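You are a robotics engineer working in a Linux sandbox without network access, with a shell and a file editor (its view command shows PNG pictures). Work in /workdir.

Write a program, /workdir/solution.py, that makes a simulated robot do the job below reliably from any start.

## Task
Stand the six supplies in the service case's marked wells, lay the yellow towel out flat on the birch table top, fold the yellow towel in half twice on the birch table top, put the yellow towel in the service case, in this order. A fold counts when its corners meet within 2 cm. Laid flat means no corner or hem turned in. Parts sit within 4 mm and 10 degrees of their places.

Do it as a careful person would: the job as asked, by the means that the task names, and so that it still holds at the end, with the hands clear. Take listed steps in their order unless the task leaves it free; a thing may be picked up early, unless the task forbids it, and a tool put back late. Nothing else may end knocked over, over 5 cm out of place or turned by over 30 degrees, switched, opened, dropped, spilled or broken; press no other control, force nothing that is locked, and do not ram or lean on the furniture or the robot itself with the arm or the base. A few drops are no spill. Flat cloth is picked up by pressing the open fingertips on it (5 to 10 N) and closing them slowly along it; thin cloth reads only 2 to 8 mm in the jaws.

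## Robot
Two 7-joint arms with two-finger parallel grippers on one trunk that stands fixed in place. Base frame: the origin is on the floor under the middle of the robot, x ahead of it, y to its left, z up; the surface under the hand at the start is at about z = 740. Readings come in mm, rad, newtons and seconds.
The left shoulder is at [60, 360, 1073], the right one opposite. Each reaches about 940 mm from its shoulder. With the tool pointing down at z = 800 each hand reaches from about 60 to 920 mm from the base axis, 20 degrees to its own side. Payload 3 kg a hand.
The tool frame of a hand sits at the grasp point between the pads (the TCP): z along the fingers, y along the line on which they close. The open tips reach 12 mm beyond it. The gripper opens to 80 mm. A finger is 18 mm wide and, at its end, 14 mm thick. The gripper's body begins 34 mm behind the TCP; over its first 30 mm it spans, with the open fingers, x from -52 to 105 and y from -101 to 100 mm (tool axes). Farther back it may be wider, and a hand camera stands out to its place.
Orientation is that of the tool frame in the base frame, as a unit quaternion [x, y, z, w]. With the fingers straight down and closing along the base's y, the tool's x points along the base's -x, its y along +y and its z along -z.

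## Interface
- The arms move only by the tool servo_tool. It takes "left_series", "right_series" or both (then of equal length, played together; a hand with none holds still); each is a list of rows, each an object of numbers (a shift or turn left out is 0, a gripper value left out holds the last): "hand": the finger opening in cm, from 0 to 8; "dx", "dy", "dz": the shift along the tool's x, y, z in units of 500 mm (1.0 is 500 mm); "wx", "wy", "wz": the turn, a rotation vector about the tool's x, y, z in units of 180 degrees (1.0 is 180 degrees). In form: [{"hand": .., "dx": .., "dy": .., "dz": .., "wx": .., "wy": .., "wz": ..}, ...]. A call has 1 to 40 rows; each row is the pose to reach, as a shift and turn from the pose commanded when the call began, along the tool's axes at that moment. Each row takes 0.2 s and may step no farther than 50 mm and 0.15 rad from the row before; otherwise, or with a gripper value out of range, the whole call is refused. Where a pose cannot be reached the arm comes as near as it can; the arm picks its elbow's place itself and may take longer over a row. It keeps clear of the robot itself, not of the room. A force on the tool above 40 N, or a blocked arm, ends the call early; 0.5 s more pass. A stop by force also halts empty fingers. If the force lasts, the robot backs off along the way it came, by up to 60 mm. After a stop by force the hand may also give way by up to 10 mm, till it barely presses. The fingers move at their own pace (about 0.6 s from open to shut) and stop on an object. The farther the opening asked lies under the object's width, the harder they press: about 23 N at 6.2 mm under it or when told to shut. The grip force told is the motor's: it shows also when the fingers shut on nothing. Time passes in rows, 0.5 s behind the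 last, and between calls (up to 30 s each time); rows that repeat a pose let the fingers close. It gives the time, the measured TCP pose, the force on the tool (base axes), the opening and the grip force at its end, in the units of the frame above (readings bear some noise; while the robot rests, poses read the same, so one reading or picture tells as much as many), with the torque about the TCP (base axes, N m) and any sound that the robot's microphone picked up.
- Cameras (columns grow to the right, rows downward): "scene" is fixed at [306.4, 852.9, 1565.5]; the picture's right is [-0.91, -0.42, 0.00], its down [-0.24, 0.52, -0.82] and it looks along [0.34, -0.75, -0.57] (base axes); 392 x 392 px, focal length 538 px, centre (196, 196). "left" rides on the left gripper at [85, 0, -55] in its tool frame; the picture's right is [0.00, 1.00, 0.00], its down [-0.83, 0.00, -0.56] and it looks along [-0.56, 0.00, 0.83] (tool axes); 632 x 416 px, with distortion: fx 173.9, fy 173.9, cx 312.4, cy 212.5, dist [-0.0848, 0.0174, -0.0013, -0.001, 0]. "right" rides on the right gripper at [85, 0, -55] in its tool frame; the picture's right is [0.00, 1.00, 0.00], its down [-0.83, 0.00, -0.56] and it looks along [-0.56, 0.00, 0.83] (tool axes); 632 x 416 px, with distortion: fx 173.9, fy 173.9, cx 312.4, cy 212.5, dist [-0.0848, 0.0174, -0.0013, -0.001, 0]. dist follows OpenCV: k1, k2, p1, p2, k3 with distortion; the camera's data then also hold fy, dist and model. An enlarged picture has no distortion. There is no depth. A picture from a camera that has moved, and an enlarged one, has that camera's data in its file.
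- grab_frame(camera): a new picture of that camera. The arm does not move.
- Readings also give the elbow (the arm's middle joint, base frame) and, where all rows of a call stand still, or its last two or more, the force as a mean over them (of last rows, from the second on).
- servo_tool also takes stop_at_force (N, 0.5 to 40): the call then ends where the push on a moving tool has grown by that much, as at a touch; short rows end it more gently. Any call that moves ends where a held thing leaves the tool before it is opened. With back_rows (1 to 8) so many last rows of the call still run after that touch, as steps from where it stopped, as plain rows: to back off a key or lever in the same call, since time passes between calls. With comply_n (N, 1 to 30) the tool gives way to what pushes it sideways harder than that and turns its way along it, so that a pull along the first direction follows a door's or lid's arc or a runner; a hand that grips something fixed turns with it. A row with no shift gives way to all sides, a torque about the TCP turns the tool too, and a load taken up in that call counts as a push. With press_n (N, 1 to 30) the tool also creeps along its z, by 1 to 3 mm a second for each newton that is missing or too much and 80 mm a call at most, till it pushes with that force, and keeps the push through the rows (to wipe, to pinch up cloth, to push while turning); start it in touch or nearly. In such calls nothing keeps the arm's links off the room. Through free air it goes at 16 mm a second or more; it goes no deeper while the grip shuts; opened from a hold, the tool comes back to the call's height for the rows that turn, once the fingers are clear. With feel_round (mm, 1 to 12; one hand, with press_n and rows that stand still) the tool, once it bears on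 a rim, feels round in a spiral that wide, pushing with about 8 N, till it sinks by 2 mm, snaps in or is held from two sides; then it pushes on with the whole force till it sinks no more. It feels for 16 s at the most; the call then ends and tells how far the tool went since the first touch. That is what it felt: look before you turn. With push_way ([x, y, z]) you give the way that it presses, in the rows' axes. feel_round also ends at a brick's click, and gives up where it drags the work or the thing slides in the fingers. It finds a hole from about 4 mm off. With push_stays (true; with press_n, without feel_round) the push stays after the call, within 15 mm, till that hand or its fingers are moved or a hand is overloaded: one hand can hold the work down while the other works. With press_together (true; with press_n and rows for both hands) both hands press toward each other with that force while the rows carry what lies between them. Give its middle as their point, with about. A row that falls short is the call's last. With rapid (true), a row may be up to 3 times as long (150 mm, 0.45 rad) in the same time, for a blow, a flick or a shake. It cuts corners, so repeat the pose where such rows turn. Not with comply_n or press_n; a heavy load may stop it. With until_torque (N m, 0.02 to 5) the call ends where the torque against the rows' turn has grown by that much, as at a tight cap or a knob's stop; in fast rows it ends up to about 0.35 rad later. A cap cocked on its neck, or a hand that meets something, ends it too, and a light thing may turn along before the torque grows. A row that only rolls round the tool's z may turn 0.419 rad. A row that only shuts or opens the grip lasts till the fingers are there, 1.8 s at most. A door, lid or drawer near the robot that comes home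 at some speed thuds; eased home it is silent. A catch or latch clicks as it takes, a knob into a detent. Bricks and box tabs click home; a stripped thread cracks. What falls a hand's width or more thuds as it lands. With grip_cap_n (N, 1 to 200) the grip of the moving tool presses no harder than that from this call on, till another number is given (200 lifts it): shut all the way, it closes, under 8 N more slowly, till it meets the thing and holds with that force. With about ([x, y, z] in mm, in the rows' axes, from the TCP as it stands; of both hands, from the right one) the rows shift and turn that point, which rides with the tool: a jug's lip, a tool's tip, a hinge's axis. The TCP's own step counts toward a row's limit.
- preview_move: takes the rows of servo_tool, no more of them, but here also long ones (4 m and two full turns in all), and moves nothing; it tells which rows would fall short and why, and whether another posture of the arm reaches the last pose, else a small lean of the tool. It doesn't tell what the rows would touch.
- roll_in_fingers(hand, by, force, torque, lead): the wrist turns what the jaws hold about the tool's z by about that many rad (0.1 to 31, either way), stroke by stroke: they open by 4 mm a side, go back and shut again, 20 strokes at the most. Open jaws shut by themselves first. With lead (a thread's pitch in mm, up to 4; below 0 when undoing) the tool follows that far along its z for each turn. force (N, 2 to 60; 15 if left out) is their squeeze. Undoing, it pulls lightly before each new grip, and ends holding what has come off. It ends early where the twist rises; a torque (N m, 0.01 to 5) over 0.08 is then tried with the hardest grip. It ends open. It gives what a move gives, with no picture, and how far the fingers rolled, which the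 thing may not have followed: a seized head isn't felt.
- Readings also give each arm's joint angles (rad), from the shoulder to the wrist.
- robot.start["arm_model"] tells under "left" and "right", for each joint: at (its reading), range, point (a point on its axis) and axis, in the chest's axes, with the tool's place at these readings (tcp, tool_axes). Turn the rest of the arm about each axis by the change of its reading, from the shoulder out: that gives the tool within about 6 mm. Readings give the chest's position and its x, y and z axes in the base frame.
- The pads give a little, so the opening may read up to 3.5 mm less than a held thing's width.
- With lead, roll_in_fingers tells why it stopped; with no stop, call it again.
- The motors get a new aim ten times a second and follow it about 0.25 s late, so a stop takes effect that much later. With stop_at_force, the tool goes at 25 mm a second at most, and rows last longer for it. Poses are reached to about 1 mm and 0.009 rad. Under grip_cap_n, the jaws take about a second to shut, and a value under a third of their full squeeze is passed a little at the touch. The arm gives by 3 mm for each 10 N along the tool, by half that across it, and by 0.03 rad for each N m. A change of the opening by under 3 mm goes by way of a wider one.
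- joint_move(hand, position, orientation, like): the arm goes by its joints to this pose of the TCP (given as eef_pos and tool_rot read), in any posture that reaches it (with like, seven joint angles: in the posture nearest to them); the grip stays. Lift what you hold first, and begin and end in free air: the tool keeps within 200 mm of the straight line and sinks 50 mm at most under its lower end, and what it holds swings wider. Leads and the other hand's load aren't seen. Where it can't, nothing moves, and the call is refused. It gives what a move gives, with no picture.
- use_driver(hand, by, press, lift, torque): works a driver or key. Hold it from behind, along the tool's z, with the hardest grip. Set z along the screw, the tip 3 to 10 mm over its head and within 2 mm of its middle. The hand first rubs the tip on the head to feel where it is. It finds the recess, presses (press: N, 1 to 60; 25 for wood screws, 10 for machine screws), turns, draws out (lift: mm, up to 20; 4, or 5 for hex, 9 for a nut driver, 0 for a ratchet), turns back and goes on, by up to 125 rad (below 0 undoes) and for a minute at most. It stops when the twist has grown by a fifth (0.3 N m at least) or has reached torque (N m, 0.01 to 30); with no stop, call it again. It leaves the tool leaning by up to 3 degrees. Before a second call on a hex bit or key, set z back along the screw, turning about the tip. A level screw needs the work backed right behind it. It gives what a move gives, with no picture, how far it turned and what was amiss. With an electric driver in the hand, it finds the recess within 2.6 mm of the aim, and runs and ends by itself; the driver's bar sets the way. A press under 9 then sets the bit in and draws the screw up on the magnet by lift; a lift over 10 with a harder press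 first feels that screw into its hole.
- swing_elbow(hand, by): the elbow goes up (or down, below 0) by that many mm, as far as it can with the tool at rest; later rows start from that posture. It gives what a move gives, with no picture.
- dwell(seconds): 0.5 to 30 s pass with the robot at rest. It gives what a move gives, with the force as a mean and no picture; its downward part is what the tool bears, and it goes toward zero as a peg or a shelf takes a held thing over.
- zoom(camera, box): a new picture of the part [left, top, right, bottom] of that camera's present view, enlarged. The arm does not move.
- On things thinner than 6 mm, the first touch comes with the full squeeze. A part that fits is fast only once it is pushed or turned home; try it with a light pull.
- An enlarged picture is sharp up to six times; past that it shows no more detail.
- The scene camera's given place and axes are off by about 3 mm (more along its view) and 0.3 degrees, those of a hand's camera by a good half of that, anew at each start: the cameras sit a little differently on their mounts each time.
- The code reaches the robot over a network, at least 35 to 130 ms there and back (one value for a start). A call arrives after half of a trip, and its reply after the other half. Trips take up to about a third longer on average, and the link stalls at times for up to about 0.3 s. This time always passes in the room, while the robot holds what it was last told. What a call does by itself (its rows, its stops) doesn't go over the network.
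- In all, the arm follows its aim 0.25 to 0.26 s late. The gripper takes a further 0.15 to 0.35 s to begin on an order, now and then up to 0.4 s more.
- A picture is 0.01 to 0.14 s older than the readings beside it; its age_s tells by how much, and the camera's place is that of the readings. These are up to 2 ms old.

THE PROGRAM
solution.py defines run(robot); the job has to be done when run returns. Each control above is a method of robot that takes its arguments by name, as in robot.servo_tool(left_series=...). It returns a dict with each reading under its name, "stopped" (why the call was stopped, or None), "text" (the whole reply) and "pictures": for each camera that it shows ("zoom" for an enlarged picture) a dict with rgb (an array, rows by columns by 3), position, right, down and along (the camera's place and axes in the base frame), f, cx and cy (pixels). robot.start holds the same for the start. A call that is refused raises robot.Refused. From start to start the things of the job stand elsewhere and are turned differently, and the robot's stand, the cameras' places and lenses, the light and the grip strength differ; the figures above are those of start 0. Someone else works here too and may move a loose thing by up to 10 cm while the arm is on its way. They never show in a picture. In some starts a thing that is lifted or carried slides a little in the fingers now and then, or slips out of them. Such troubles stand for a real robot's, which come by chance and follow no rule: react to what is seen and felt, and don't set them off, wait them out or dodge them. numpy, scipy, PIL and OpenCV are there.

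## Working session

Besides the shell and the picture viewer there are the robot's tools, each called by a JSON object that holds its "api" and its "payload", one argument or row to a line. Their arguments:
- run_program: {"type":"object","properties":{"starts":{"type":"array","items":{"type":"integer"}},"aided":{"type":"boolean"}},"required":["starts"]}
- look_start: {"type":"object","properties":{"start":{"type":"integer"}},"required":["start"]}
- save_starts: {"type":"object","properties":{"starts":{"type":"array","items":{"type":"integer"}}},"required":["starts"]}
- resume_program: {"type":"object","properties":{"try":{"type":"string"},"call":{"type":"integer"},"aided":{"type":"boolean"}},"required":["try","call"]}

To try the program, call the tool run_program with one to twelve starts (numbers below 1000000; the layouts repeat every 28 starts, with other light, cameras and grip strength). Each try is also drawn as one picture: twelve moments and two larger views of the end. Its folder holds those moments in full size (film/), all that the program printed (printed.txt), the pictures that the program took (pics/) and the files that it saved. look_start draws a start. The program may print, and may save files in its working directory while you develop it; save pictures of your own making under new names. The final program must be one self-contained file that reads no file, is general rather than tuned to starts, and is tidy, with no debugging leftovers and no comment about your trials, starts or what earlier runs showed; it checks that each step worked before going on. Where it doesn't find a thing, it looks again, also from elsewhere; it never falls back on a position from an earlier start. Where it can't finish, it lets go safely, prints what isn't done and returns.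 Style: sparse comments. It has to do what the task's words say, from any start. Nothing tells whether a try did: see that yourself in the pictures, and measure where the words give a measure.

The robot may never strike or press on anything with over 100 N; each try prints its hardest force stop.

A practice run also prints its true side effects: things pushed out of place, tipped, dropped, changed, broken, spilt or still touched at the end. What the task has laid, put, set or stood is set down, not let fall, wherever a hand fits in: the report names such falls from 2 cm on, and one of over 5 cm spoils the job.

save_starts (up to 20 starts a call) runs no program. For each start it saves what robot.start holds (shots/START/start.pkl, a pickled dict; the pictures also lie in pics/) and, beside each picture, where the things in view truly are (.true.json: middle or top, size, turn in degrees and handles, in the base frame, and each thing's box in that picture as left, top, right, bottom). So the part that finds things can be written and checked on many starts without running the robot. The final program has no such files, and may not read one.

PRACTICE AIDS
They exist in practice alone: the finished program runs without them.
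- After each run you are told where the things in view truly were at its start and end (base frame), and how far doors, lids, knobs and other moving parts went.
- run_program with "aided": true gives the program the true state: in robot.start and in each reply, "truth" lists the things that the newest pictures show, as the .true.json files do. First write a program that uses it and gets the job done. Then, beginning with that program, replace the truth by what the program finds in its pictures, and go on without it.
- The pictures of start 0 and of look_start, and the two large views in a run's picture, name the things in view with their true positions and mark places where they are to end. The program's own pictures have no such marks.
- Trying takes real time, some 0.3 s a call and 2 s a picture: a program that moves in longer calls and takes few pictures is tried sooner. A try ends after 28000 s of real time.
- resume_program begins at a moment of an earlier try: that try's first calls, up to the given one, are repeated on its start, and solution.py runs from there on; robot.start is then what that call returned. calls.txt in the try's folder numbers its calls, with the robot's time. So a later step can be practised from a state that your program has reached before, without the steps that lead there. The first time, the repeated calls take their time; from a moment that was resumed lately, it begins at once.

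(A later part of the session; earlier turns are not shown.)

View /workdir/v/a.png

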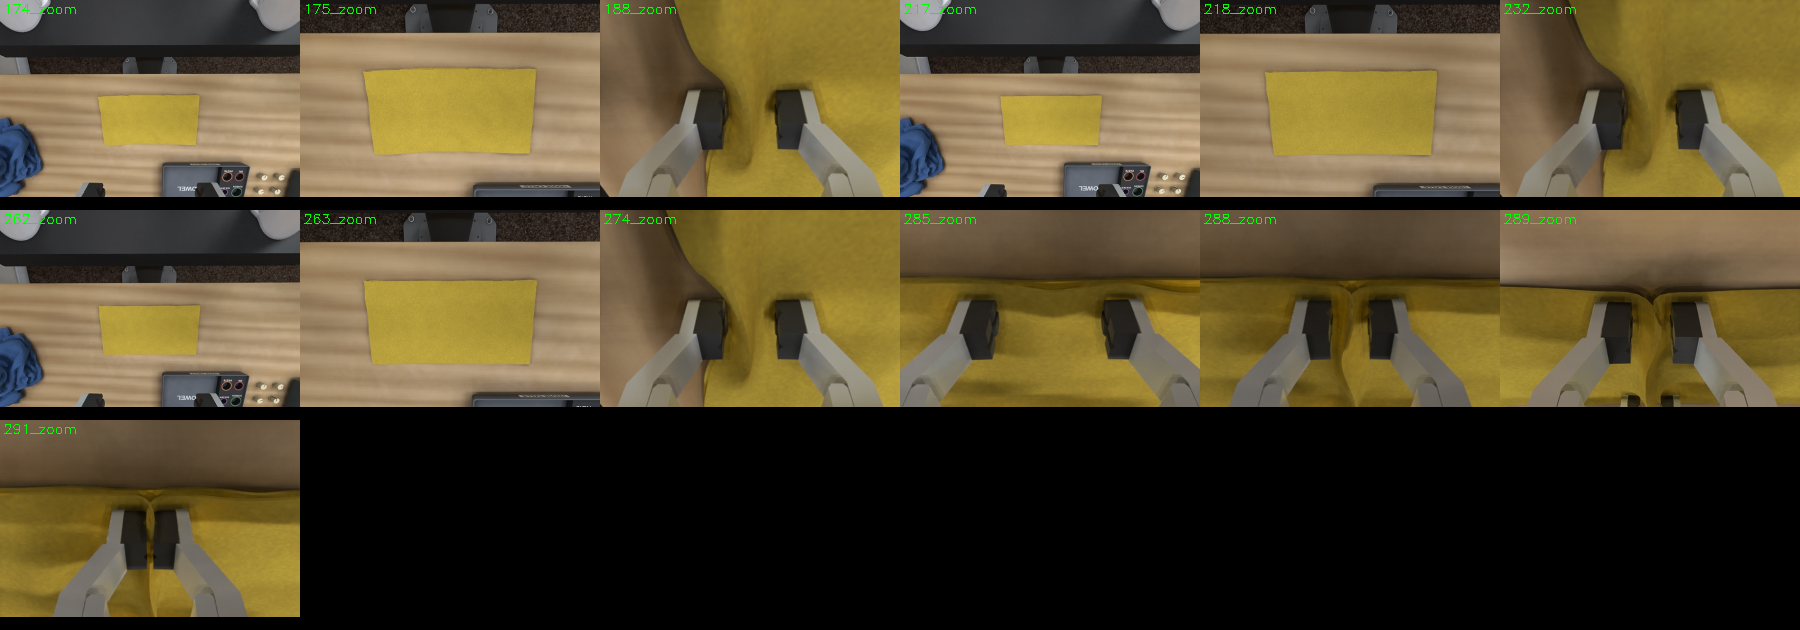

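```bash
cd /workdir && cat mk.sh && wc -l src/*.py && cat src/g_fold.py
```

```text
cd /workdir; cat src/a_motion.py src/b_vision.py src/c_find.py src/d_supplies.py src/e_outline.py src/f_towel.py src/g_fold.py src/h_main.py src/dbg.py src/cal.py src/$1.py > solution.py; python3 -c "import ast;ast.parse(open('solution.py').read())"
   211 src/a_motion.py
   127 src/b_vision.py
    74 src/base0.py
   159 src/c_find.py
     1 src/cal.py
   335 src/d_supplies.py
   101 src/dbg.py
    10 src/e0.py
    35 src/e1.py
     6 src/e10.py
    14 src/e11.py
    15 src/e12.py
    19 src/e13.py
    21 src/e14.py
    19 src/e15.py
    25 src/e16.py
    15 src/e17.py
    20 src/e18.py
    18 src/e19.py
    26 src/e2.py
     3 src/e20.py
    23 src/e21.py
    21 src/e22.py
    38 src/e23.py
    45 src/e24.py
    23 src/e25.py
    34 src/e26.py
    25 src/e27.py
    41 src/e28.py
    23 src/e29.py
    36 src/e3.py
     5 src/e30.py
     7 src/e31.py
    31 src/e32.py
    18 src/e33.py
    13 src/e34.py
    19 src/e4.py
    13 src/e5.py
    34 src/e6.py
    16 src/e7.py
    14 src/e8.py
    20 src/e9.py
    89 src/e_outline.py
   376 src/f_towel.py
   161 src/g_fold.py
    44 src/h_main.py
  2423 total
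def strip(outline):
    """The middle of the halved towel, the heading from its hems to its fold, and its width."""
    spine, hems = outline.side(vec(1, 0)).tip, outline.side(vec(-1, 0)).tip
    return (spine + hems) / 2, heading(spine - hems), norm(spine - hems)


class Folder(Towel):
    def straddle(self, poses):
        """Brings the open hands down to their poses, one after the other."""
        for hand in sorted(HANDS, key=lambda h: poses[h][0][0] + 40 * SIDE[h]):
            p, r, gap = poses[hand]
            if norm(self.rig.at(hand) - p) > 70:
                self.hover(hand, p + 60 * UP + 25 * r[:, 0], r, gap)
                self.rig.move(hand, p + 45 * UP, r, gap)
            self.rig.move(hand, p, r, gap, step=20)
        return all(norm(self.rig.at(h) - poses[h][0]) < 5 for h in HANDS)

    def comb(self, end, leans=(0, 0)):
        """Lifts the ridge and draws the hanging halves in over the table's edge, so that their hems trail."""
        (centre, half, turn), y = self.span(), 45 * SIDE[self.flatter]

        def pose(x, z, tilt=0):
            return bar(vec(self.edge + x, y), CLOTH + z, half, 0, tilt, leans=leans)

        log(' grip', [self.rig.gap(h) for h in HANDS], wrists(self.rig)); rel(self.rig)
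        self.where = vec(self.edge + end - 55, y)
        return (self.holds() and self.both(bar(centre, CLOTH + 190, half, turn, leans=leans), step=20)
                and self.both(bar(vec(self.edge + 160, centre[1]), CLOTH + 190, half, leans=leans), pose(160, 190),
                              pose(-26, 180, -28), step=25, turn=0.1, hold=5)
                and not rel(self.rig, ' hang')
                and self.both(pose(-26, 76, -28), pose(84, 36, -15), pose(end, 6), step=12) and self.holds()
                and not rel(self.rig, ' land' + wrists(self.rig)))

    def halve(self, outline):
        """Pinches up both ends of the middle line and lets the halves hang from it."""
        rig, sides = self.rig, {h: outline.side(vec(0, SIDE[h])) for h in HANDS}
        if not self.straddle({h: (vec(s.tip + 16 * s.inward, CLOTH + 6), ori(heading(s.inward)), 48) for h, s in sides.items()}):
            return False
        for force in (6, 7, 9):
            empty = [h for h in HANDS if not self.grips(h)]
            if empty and all(self.descend(h, vec(rig.aim[h][0][:2], CLOTH), rig.aim[h][1], 48) for h in empty if force > 6):
                self.pinch(empty, 48, force)
        if not self.comb(172):
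            return False
        return self.both(*[{h: (rig.aim[h][0] + by, None, 22) for h in HANDS}
                           for by in ((0, 0, 0), (0, 0, 0), (34, 0, 3), (34, 0, 60))], step=10)

    def plough(self, hand, tip, inward, depth, rest):
        """One fingertip pins the cloth behind its edge; the other, flush with the table, pushes all layers up against it."""
        rig, r = self.rig, ori(heading(inward) + 90 * SIDE[hand] * np.sign(-inward[0]), 0, 2.8 * SIDE[hand] * np.sign(inward[0]))
        sweep = [(vec(tip + (depth - gap / 2) * inward, CLOTH + 6), r, gap) for gap in np.linspace(depth + 12, rest, 16)]
        rig.park(OTHER[hand])
        self.hover(hand, sweep[0][0] + 50 * UP, r, depth + 12)
        rig.move(hand, *sweep[0], step=15)
        if not self.bear([hand], 6):
            return False
        sunk = (rig.aim[hand][0] - sweep[0][0])[2]
        return not rig.play({hand: [(p + sunk * UP, r, gap) for p, r, gap in sweep + sweep[-1:] * 3]})

    def pull_flat(self, middle, line, width):
        """Slides the strip's halves apart, which takes the ridge out again."""
        start, end = (bar(middle, CLOTH + 5, half, line, gap=80) for half in (120, 139))
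        if self.straddle(start) and self.bear(HANDS, 6):
            self.rig.go({h: (vec(p[:2], self.rig.aim[h][0][2]), None, None) for h, (p, _, _) in end.items()}, step=2, hold=2)
        self.release(32)

    def take_ridge(self, middle, line, width, leans):
        """Pinches up both ends of the middle line, the way round that brings the flatter corner out on top."""
        rig, near, hems = self.rig, OTHER[self.flatter], middle - width / 2 * toward(line)
        # The lower hem only rises with the upper one where it has been rucked before.
        self.plough(near, hems, toward(line), 42, 22)
        closeup(rig, [near])
        self.release(40)
        poses = bar(middle + 4 * toward(line), CLOTH + 6, width / 2 - 13, line - 90 * SIDE[self.flatter], gap=46, leans=leans)
        if not (self.straddle(poses) and self.bear(HANDS, 7)):
            return False
        closeup(rig, [near]); rel(rig)
        rig.play({h: [(*rig.aim[h], gap) for gap in (42, 38, 34, 30, 26, 22, 18, 16, 16, 16)] for h in HANDS})
        closeup(rig, [near, OTHER[near]]); rel(rig)
        rig.go({h: (rig.aim[h][0] + 1.5 * UP, None, 0) for h in HANDS}, hold=5)
        log(' ridge', [rig.gap(h) for h in (near, OTHER[near])]); closeup(rig, [near])
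        return all(1.5 < rig.gap(h) < 10 for h in HANDS)

    def quarter(self, outline):
        leans = [8 if h == self.flatter else 2 for h in HANDS]
        for _ in range(4):
            if self.take_ridge(*strip(outline), leans):
                return self.comb(200, leans)
            self.release(32)
            self.pull_flat(*strip(outline))
            outline = self.overview()
            if not self.folded(outline, 317, 12, 0.92):
                break
        return False

    def line_up(self, outline, place, facing):
        """Slides the folded towel there under the open fingertips, and turns the side that faces this way to the case."""
        rig, hand = self.rig, "left" if place[1] > 20 else "right"
        rig.park(OTHER[hand])
        self.hover(hand, vec(outline.middle, CLOTH + 40), ori(heading(-outline.side(facing).inward)), 80)
        rig.move(hand, vec(outline.middle, CLOTH + 6), step=15)
        slid = self.bear([hand], 5) and not rig.move(hand, vec(place, rig.aim[hand][0][2]), ori(self.case.yaw), step=8, turn=0.07)
        self.where = rig.at(hand)[:2]
        return slid

    def take_folded(self, outline, depth):
        """Grips the corner where both folds meet."""
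        spine = outline.side(vec(1, 0))
        self.plough("left", spine.tip + (spine.worth / 2 - 17) * toward(heading(spine.inward) - 90), spine.inward, depth, 0)
        state(self.rig, ' taken', 'left')
        return 2.5 < self.rig.gap("left") < 20

    def draw_in(self):
        """Draws the towel slantwise over the case's near wall, which keeps it square, and lets its corner down."""
        rig, way, line = self.rig, [], self.case.yaw + 23
        leans = [ori(line - 90, lean) for lean in (-16, -8, 0, 10, 20)]
        r = next((r for r in leans if in_reach("left", vec(self.case(50, 12), RIM), r)), leans[-1])
        for back, z in ((222, 58), (135, 58), (65, 50), (0, 24)):
            p = vec(self.case(50, 12) - back * toward(line), FLOOR + z)
            while clearance(p, r, 26, self.obstacles) < 5:
                p += UP
            way.append((p, r, None))
        self.where = self.case(0, -43)
        if not rig.path({"left": way}, step=8):
            state(rig, ' in', 'left')
            rig.play({"left": [(p + (gap / 2 - 4) * vec(toward(line), 0), r, gap) for gap in (8, 12, 16, 20, 24, 24, 24)]})

    def folded(self, outline, length, slack, fill):
        """Layers that do not meet make the outline too large or leave gaps at its corners."""
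        size = outline.size()
        log(' folded?', size.round(1), round(outline.area / size.prod(), 3), pairs(self.rig))
        return (abs(size - [159, length]) < slack).all() and outline.area > fill * size.prod()

    def fold(self):
        """Spreads the towel and folds it twice; False if a fold went wrong."""
        outline = self.spread()
        self.tail, self.layered = vec(-1.5, -1.5 * SIDE[self.flatter]), True
        for step, opening, length in ((self.halve, 30, 317), (self.quarter, 24, 159)):
            done = step(outline)
            self.release(opening)
            outline = self.overview()
            if not (self.folded(outline, length, 12, 0.93) and done):
                return False
        return True

    def pack(self):
        place, ready = self.case(-220, -138), self.flatter == "left"
        self.tail = vec(-1.5, -1.5)
        for depth in (42, 42, 42, 45, 48, 52, 56):
            outline = self.overview()
            local = self.case.local(outline.points)
            if not self.folded(outline, 159, 14, 0.925):
                break
            if local[:, 0].max() > -104:
                return abs(local - [0, -43]).max() < 113
            if not ready or norm(outline.middle - place) > 14:
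                ready = self.line_up(outline, place, toward(0 if ready else -90)) or ready
            elif self.take_folded(outline, depth):
                self.draw_in()
            self.release(24)
        return False
```

```bash
cd /workdir && cat src/a_motion.py && cat src/h_main.py && cat src/dbg.py
```

```text
"""Packs the service case: six supplies into their wells, then the towel, spread out and folded twice."""
import itertools
from collections import namedtuple

import cv2
import numpy as np
from scipy import ndimage, optimize
from scipy.spatial.transform import Rotation as Rot

HANDS = ("left", "right")
OTHER = {"left": "right", "right": "left"}
SIDE = {"left": 1.0, "right": -1.0}
SHOULDER = {h: np.array([60.0, 360.0 * SIDE[h], 1073.0]) for h in HANDS}
UP = np.array([0.0, 0.0, 1.0])
FLIP = np.diag([-1.0, 1.0, -1.0])
TABLE = 740.0
TIP = 12.3
CRUISE = TABLE + 215


class Failed(Exception):
    pass


def vec(*parts):
    return np.hstack(parts).astype(float)


def norm(v):
    return np.linalg.norm(v, axis=-1)


def unit(v):
    v = np.asarray(v, float)
    return v / np.maximum(norm(v), 1e-9)[..., None]


def heading(v):
    return float(np.degrees(np.arctan2(v[1], v[0])))


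def toward(deg):
    return np.array([np.cos(np.radians(deg)), np.sin(np.radians(deg))])


def wrap(deg, period=360.0):
    return (deg + period / 2) % period - period / 2


def ori(yaw=0.0, pitch=0.0, roll=0.0):
    """Tool axes: fingers down, leaning by pitch toward the heading yaw; the camera is behind them."""
    return Rot.from_euler("ZYX", [yaw, -pitch, roll], degrees=True).as_matrix() @ FLIP


def angles(r):
    return Rot.from_matrix(r @ FLIP).as_euler("ZYX", degrees=True) * [1, -1, 1]


def wrist_turn(hand, p, yaw):
    """The last joint's angle for a hand at p; it works from about -200 to 110 degrees."""
    return wrap(SIDE[hand] * (yaw - heading(p[:2] - SHOULDER[hand][:2])) + 45) - 45


def stretch(hand, p, r):
    """Distance from shoulder to wrist; the straight arm measures 719 mm."""
    flange = p - 207 * r[:, 2] - SHOULDER[hand]
    return norm(flange - 88 * unit(flange - (flange @ r[:, 2]) * r[:, 2]))


def in_reach(hand, p, r):
    near = norm(p[:2] - SHOULDER[hand][:2])
    return near > 200 and 215 < stretch(hand, p, r) < 707 and -198 < wrist_turn(hand, p, angles(r)[0]) < 108


def turn_between(a, b):
    return Rot.from_matrix(a.T @ b).as_rotvec()


def blend(a, b, t):
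    return a[0] + t * (b[0] - a[0]), a[1] @ Rot.from_rotvec(t * turn_between(a[1], b[1])).as_matrix()


class Rig:
    """Moves to poses given in the base frame, on top of the robot's relative rows."""

    def __init__(self, robot):
        self.robot = robot
        self.last = robot.start
        self.aim = {h: self.pose(h) for h in HANDS}

    def pose(self, hand):
        return vec(self.last[hand + "_eef_pos"]), Rot.from_quat(self.last[hand + "_tool_rot"]).as_matrix()

    def at(self, hand):
        return self.pose(hand)[0]

    def gap(self, hand):
        return self.last[hand + "_finger_gap"]

    def joints(self, hand):
        return vec(self.last[hand + "_joint angles"])

    def force(self, hand):
        return vec(self.last.get(hand + "_mean force") or self.last[hand + "_wrist_force"])

    def rows(self, hand, track):
        p0, r0 = self.aim[hand]
        rows = []
        for p, r, gap in track:
            step = vec(r0.T @ (p - p0) / 500, turn_between(r0, r) / np.pi)
            rows.append(dict(zip(("dx", "dy", "dz", "wx", "wy", "wz"), map(float, step))))
            if gap is not None:
                rows[-1]["hand"] = float(np.clip(gap / 10, 0, 8))
        return rows

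    def play(self, tracks, **options):
        """Runs lists of (position, axes, opening); returns why they stopped early, or None."""
        count = max(len(t) for t in tracks.values())
        for first in range(0, count, 40):
            part = {h: t[first:first + 40] for h, t in tracks.items()}
            self.last = self.robot.servo_tool(**{h + "_series": self.rows(h, t) for h, t in part.items()}, **options)
            stopped = self.last["stopped"]
            for hand, track in part.items():
                self.follow(hand, track[-1][:2], bool(stopped) or "press_n" in options or "comply_n" in options)
            if stopped:
                return stopped
            if any(norm(self.aim[h][0] - t[-1][0]) > 9 or norm(turn_between(self.aim[h][1], t[-1][1])) > 0.019
                   for h, t in part.items()):
                break
        return None

    def follow(self, hand, aim, lost):
        p, r = self.pose(hand)
        p = p - 0.25 * UP * self.force(hand)[2] * (abs(self.force(hand)[2]) > 2.5)
        off, twist = norm(p - aim[0]), norm(turn_between(aim[1], r))
        shift = 1.0 if lost or off > 3 else 0.25
        self.aim[hand] = (aim[0] + shift * (p - aim[0]), blend(aim, (p, r), 1.0 if twist > 0.02 else 0.2)[1])

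    def path(self, ways, step=40.0, turn=0.13, hold=0, **options):
        """Moves the hands together through their waypoints (position, axes, opening); None keeps a value."""
        now = {h: self.aim[h] for h in ways}
        tracks = {h: [] for h in ways}
        for k in range(max(len(w) for w in ways.values())):
            goals = {}
            for hand, way in ways.items():
                p, r, gap = way[min(k, len(way) - 1)]
                goals[hand] = (now[hand][0] if p is None else vec(p), now[hand][1] if r is None else r, gap)
            count = int(np.ceil(max(max(norm(g[0] - now[h][0]) / step, norm(turn_between(now[h][1], g[1])) / turn, 1)
                                    for h, g in goals.items())))
            for hand, goal in goals.items():
                tracks[hand] += [(*blend(now[hand], goal, (i + 1) / count), goal[2]) for i in range(count)]
                now[hand] = goal[:2]
        return self.play({h: t + t[-1:] * hold for h, t in tracks.items()}, **options)

    def go(self, goals, **options):
        return self.path({h: [g] for h, g in goals.items()}, **options)

    def move(self, hand, p=None, r=None, gap=None, **options):
        return self.go({hand: (p, r, gap)}, **options)

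    def shift(self, hand, by, **options):
        return self.move(hand, self.aim[hand][0] + by, **options)

    def settle(self, hand, p, r):
        """Takes out what is left of the pose error."""
        for _ in range(3):
            if norm(self.at(hand) - p) < 0.4 and norm(turn_between(self.pose(hand)[1], r)) < 0.006:
                break
            self.aim[hand] = self.pose(hand)
            self.move(hand, p, r)

    def arc(self, hand, p, r, gap=None, height=CRUISE):
        """Waypoints that rise, swing about the shoulder with the wrist turning the way it can, and end above p."""
        def polar(q, axes):
            reach, (yaw, pitch, roll) = q[:2] - SHOULDER[hand][:2], angles(axes)
            return vec(norm(reach), heading(reach), max(q[2], height), wrist_turn(hand, q, yaw), pitch, roll)

        way = []
        for far, bearing, z, turn, pitch, roll in np.linspace(polar(*self.aim[hand]), polar(vec(p), r), 4):
            q = vec(SHOULDER[hand][:2] + far * toward(bearing), z)
            way.append((q, ori(bearing + SIDE[hand] * turn, pitch, roll), gap if way else None))
        return way

    def travel(self, hand, p, r, gap=None, height=CRUISE, **options):
        way = self.arc(hand, p, r, gap, height)
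        stopped = self.path({hand: way}, **options)
        if not stopped and (norm(self.at(hand) - way[-1][0]) > 8 or abs(self.joints(hand)[[2, 4]]).max() > 1.6):
            self.untangle(hand, *way[-1][:2])
        if not stopped and norm(self.aim[hand][0] - p) > 2:
            stopped = self.move(hand, p, r, gap, **options)
        return stopped

    def untangle(self, hand, p, r):
        """Goes to a pose by the joints, into the plain elbow-up posture."""
        like = [-SIDE[hand] * np.radians(heading(p - SHOULDER[hand])), 0.3, 0, 1.7, 0, 1.1,
                np.radians(wrist_turn(hand, p, angles(r)[0]))]
        try:
            self.last = self.robot.joint_move(hand=hand, position=p.tolist(), like=[float(a) for a in like],
                                              orientation=Rot.from_matrix(r).as_quat().tolist())
        except self.robot.Refused:
            return
        self.aim[hand] = self.pose(hand)

    def park(self, hand):
        p = vec(400, 560 * SIDE[hand], TABLE + 300)
        if norm(self.at(hand) - p) > 30:
            self.travel(hand, p, ori(), 80)

    def wait(self, seconds):
        self.last = self.robot.dwell(seconds=seconds)


def calibrate(rig, eyes):
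    waiting = HANDS
    for x, y in ((350, 200), (380, 130), (350, 330), (420, 450)):
        spots = {h: vec(x, y * SIDE[h], TABLE + 110) for h in waiting}
        rig.path({h: rig.arc(h, p, ori(0, -10), 80) + [(p, None, None)] for h, p in spots.items()})
        waiting = [h for h in waiting if not eyes.calibrate(h)]
        if not waiting:
            break


def clear_hands(rig):
    """Sets down what a hand still holds, then takes both hands out of the way."""
    for hand in HANDS:
        if rig.gap(hand) > 0.7 and rig.last[hand + "_grasp_force"] > 5:
            rig.move(hand, vec(rig.at(hand)[:2], CLOTH + 10), step=5, stop_at_force=4)
            rig.move(hand, gap=rig.gap(hand) + 12)
    for hand in HANDS:
        rig.park(hand)


def run(robot):
    rig = Rig(robot)
    eyes = Eyes(rig)
    undone = ["standing the supplies in their wells", "laying the towel flat, folding it twice and putting it in the case"]
    try:
        calibrate(rig, eyes)
        supplies = Supplies(rig, eyes)
        supplies.locate_case()
        supplies.stow()
        del undone[0]
        towel = Folder(rig, eyes, supplies.case, supplies.obstacles(None))
        for _ in range(6):
            if towel.fold():
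                supplies.stow()
                towel.case, towel.obstacles = supplies.case, supplies.obstacles(None)
                if towel.pack():
                    break
        else:
            raise Failed("the towel did not stay neatly folded")
        print("Done: the supplies stand in their wells and the folded towel lies in the case.")
    except (Failed, robot.Refused) as trouble:
        print(f"Not done: {'; '.join(undone)} ({trouble}).")
    clear_hands(rig)

import time, pickle
_log = open('log.txt', 'w')
def log(*a): print(*a, file=_log, flush=True)
def thing(rep, name):
    for t in rep.get('truth', []):
        if t['name'] == name: return t
def brief(g, h):
    r = g.last
    return f"t={r['time_s']} p={r[h+'_eef_pos']} F={g.force(h)} gap={r[h+'_finger_gap']} gf={r[h+'_grasp_force']} {(r['stopped'] or '')[:90]}"
def tws(g):
    t = thing(g.last, 'yellow towel')
    return t and f"own={[[int(a) for a in k] for k in t['own_corners']]} open={t['lies_open']} top={t['top_z']} " + str({k: v for k, v in t.items() if k not in ('name', 'centre', 'corners', 'own_corners', 'lies_open', 'top_z')} or '')
def own(g): return np.array(thing(g.last, 'yellow towel')['own_corners'])
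class Spy:
    def __init__(s, robot):
        s._r = robot; s.start = robot.start; s.Refused = robot.Refused; s.n = 0; s.zooms = 0; s.all = {t['name']: t for t in robot.start.get('truth') or [] if 'centre' in t}; s.truth = robot.start.get('truth')
    def true(s, sup):
        return s.all.get({'air duster': 'air duster can', 'screen cleaner': 'screen cleaner bottle', 'swab tube': 'foam swab tube', 'thermal paste': 'thermal paste jar', 'fan oil': 'fan oil bottle', 'solder tube': 'solder coil tube'}[sup.name])
    def err(s, sup, p):
        t = s.true(sup)
        return None if t is None or p is None else (p[:2] - t['centre'][:2]).round(1).tolist()
    def __getattr__(s, name):
        f = getattr(s._r, name)
        def call(**kw):
            try: rep = f(**kw)
            except s._r.Refused as e:
                log('   REFUSED', name, e); raise
            s.n += 1; s.zooms += name == 'zoom'
            s.truth = rep.get('truth') or s.truth
            for t in rep.get('truth') or []:
                if 'centre' in t: s.all[t['name']] = t
            if name not in ('zoom', 'grab_frame', 'preview_move'):
                extra = [l for l in rep['text'].split('\n') if l and not l.startswith(('left_', 'right_', 'chest', 'time_s', 'left joints', 'right joints', 'stops so far', 'hardest press'))]
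                if extra: log(f'   [{s.n}]', ' | '.join(extra)[:330])
            return rep
        return call
def proj(c, P):
    Q = (np.atleast_2d(P) - c['position']) @ np.array([c['right'], c['down'], c['along']]).T
    x, y = Q[:, 0] / Q[:, 2], Q[:, 1] / Q[:, 2]
    return np.c_[x * c['f'] + c['cx'], y * c['f'] + c['cy']]
def peek(g, h, P, yaw=0, pitch=0, dist=170, half=45):
    R = ori(yaw, pitch)
    p = vec(P) - dist * R @ [-0.563, 0, 0.826] - R @ [85, 0, -55]
    g.move(h, p, R, 80)
    g.robot.zoom(camera=h, box=[int(312 - 1.5 * half), 212 - half, int(312 + 1.5 * half), 212 + half])
def inhand(g, h, s):
    t = g.robot.true(s); p, r = g.pose(h); d = vec(t['centre']) - p; y = angles(r)[0]
    log('    inhand', round(d[:2] @ toward(y), 1), round(d[:2] @ toward(y + 90), 1), round(d[2], 1), 'tilt', t['tilt'], 'gap', g.gap(h))
def towel_truth(g): return g.robot.all['yellow towel']
def own(g): return np.array(towel_truth(g)['own_corners'])
def off(g, p):
    d = norm(own(g)[:, :2] - p[:2]); return f'c{d.argmin()}:{d.min():.0f}'
def tws(g):
    t = towel_truth(g)
    return f"own={[[int(a) for a in k] for k in t['own_corners']]} open={t['lies_open']} top={t['top_z']} ".replace(', ', ',') + str({k: v for k, v in t.items() if k not in ('name', 'centre', 'corners', 'own_corners', 'lies_open', 'top_z', 'box')} or '')
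_notes = []
def note(g, o):
    _notes.append((g.robot.zooms, o.points, towel_truth(g))); pickle.dump(_notes, open('notes.pkl', 'wb'))
    log(f'view[{g.robot.n}] t={g.last["time_s"]} area={o.area / TOWEL ** 2:.3f}', tws(g))
def begin(robot):
    robot = Spy(robot)
    g = Rig(robot); e = Eyes(g)
    g.path({h: g.arc(h, vec(350, 200 * SIDE[h], 850), ori(0, -10), 80) + [(vec(350, 200 * SIDE[h], 850), None, None)] for h in HANDS})
    for h in HANDS: e.calibrate(h)
    return robot, g, e
def case_truth(robot):
    t = [t for t in robot.start['truth'] if t['name'] == 'service case']
    return next((u['centre'] for u in t if 'centre' in u), None) or vec(t[0]['top'])[:2] + [0, 43]
def guarded(f, *a):
    import traceback
    try: return f(*a)
    except Exception: log(traceback.format_exc()[-500:])
def rel(g, tag=''):
    l, r = g.at('left'), g.at('right'); m = (l + r) / 2; u = unit(vec((l - r)[:2], 0)); K = own(g)
    Q = (K - m) @ np.array([np.cross(u, UP), u, UP]).T
    log('   rel' + tag, str(Q.round().astype(int).tolist()).replace(' ', ''), pairs(g))
def pairs(g):
    K = own(g); return 'pairs=' + str([int(round(norm(K[a] - K[b]))) for a, b in ((0, 1), (2, 3), (1, 2), (0, 3), (0, 2), (1, 3))]).replace(' ', '')
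def resume(robot):
    robot = Spy(robot); pics = {}
    for c in ('left', 'right', 'scene'):
        rep = robot.grab_frame(camera=c); pics.update(rep['pictures'])
    robot.start = dict(robot.dwell(seconds=0.5), pictures=pics, truth=rep['truth'])
    g = Rig(robot); e = Eyes(g)
    key = tuple(round(float(a)) for a in pics['scene']['position'])
    if key in CAL:
        for h, v in zip(HANDS, CAL[key]): e.offset[h], e.cast[h] = vec(v[:3]), vec(v[3:])
    else: log('no calibration', key)
    return robot, g, e, Frame(case_truth(robot), 0)
def closeup(g, hands=('right',)):
    for h in hands: g.robot.zoom(camera=h, box=[212, 195, 412, 330])
def folder(robot):
    robot, g, e, case = resume(robot)
    global table_edge
    table_edge = lambda eyes: case(-385, 0)[0]
    T = Folder(g, e, case, bench_points(case)); T.where = own(g)[:, :2].mean(0)
    return g, e, case, T
def state(g, tag, h): log(tag, g.at(h).round(), g.gap(h), str(own(g).astype(int).tolist()).replace(' ', ''), pairs(g))
def housed(case): return np.vstack([bench_points(case)] + [supply_points(s, vec(case(s.well), FLOOR), UP) for s in SUPPLIES])
def wrists(g): return str([[int(a) for a in np.degrees(g.joints(h)[[2, 4, 5]])] for h in HANDS]).replace(' ', '')
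```

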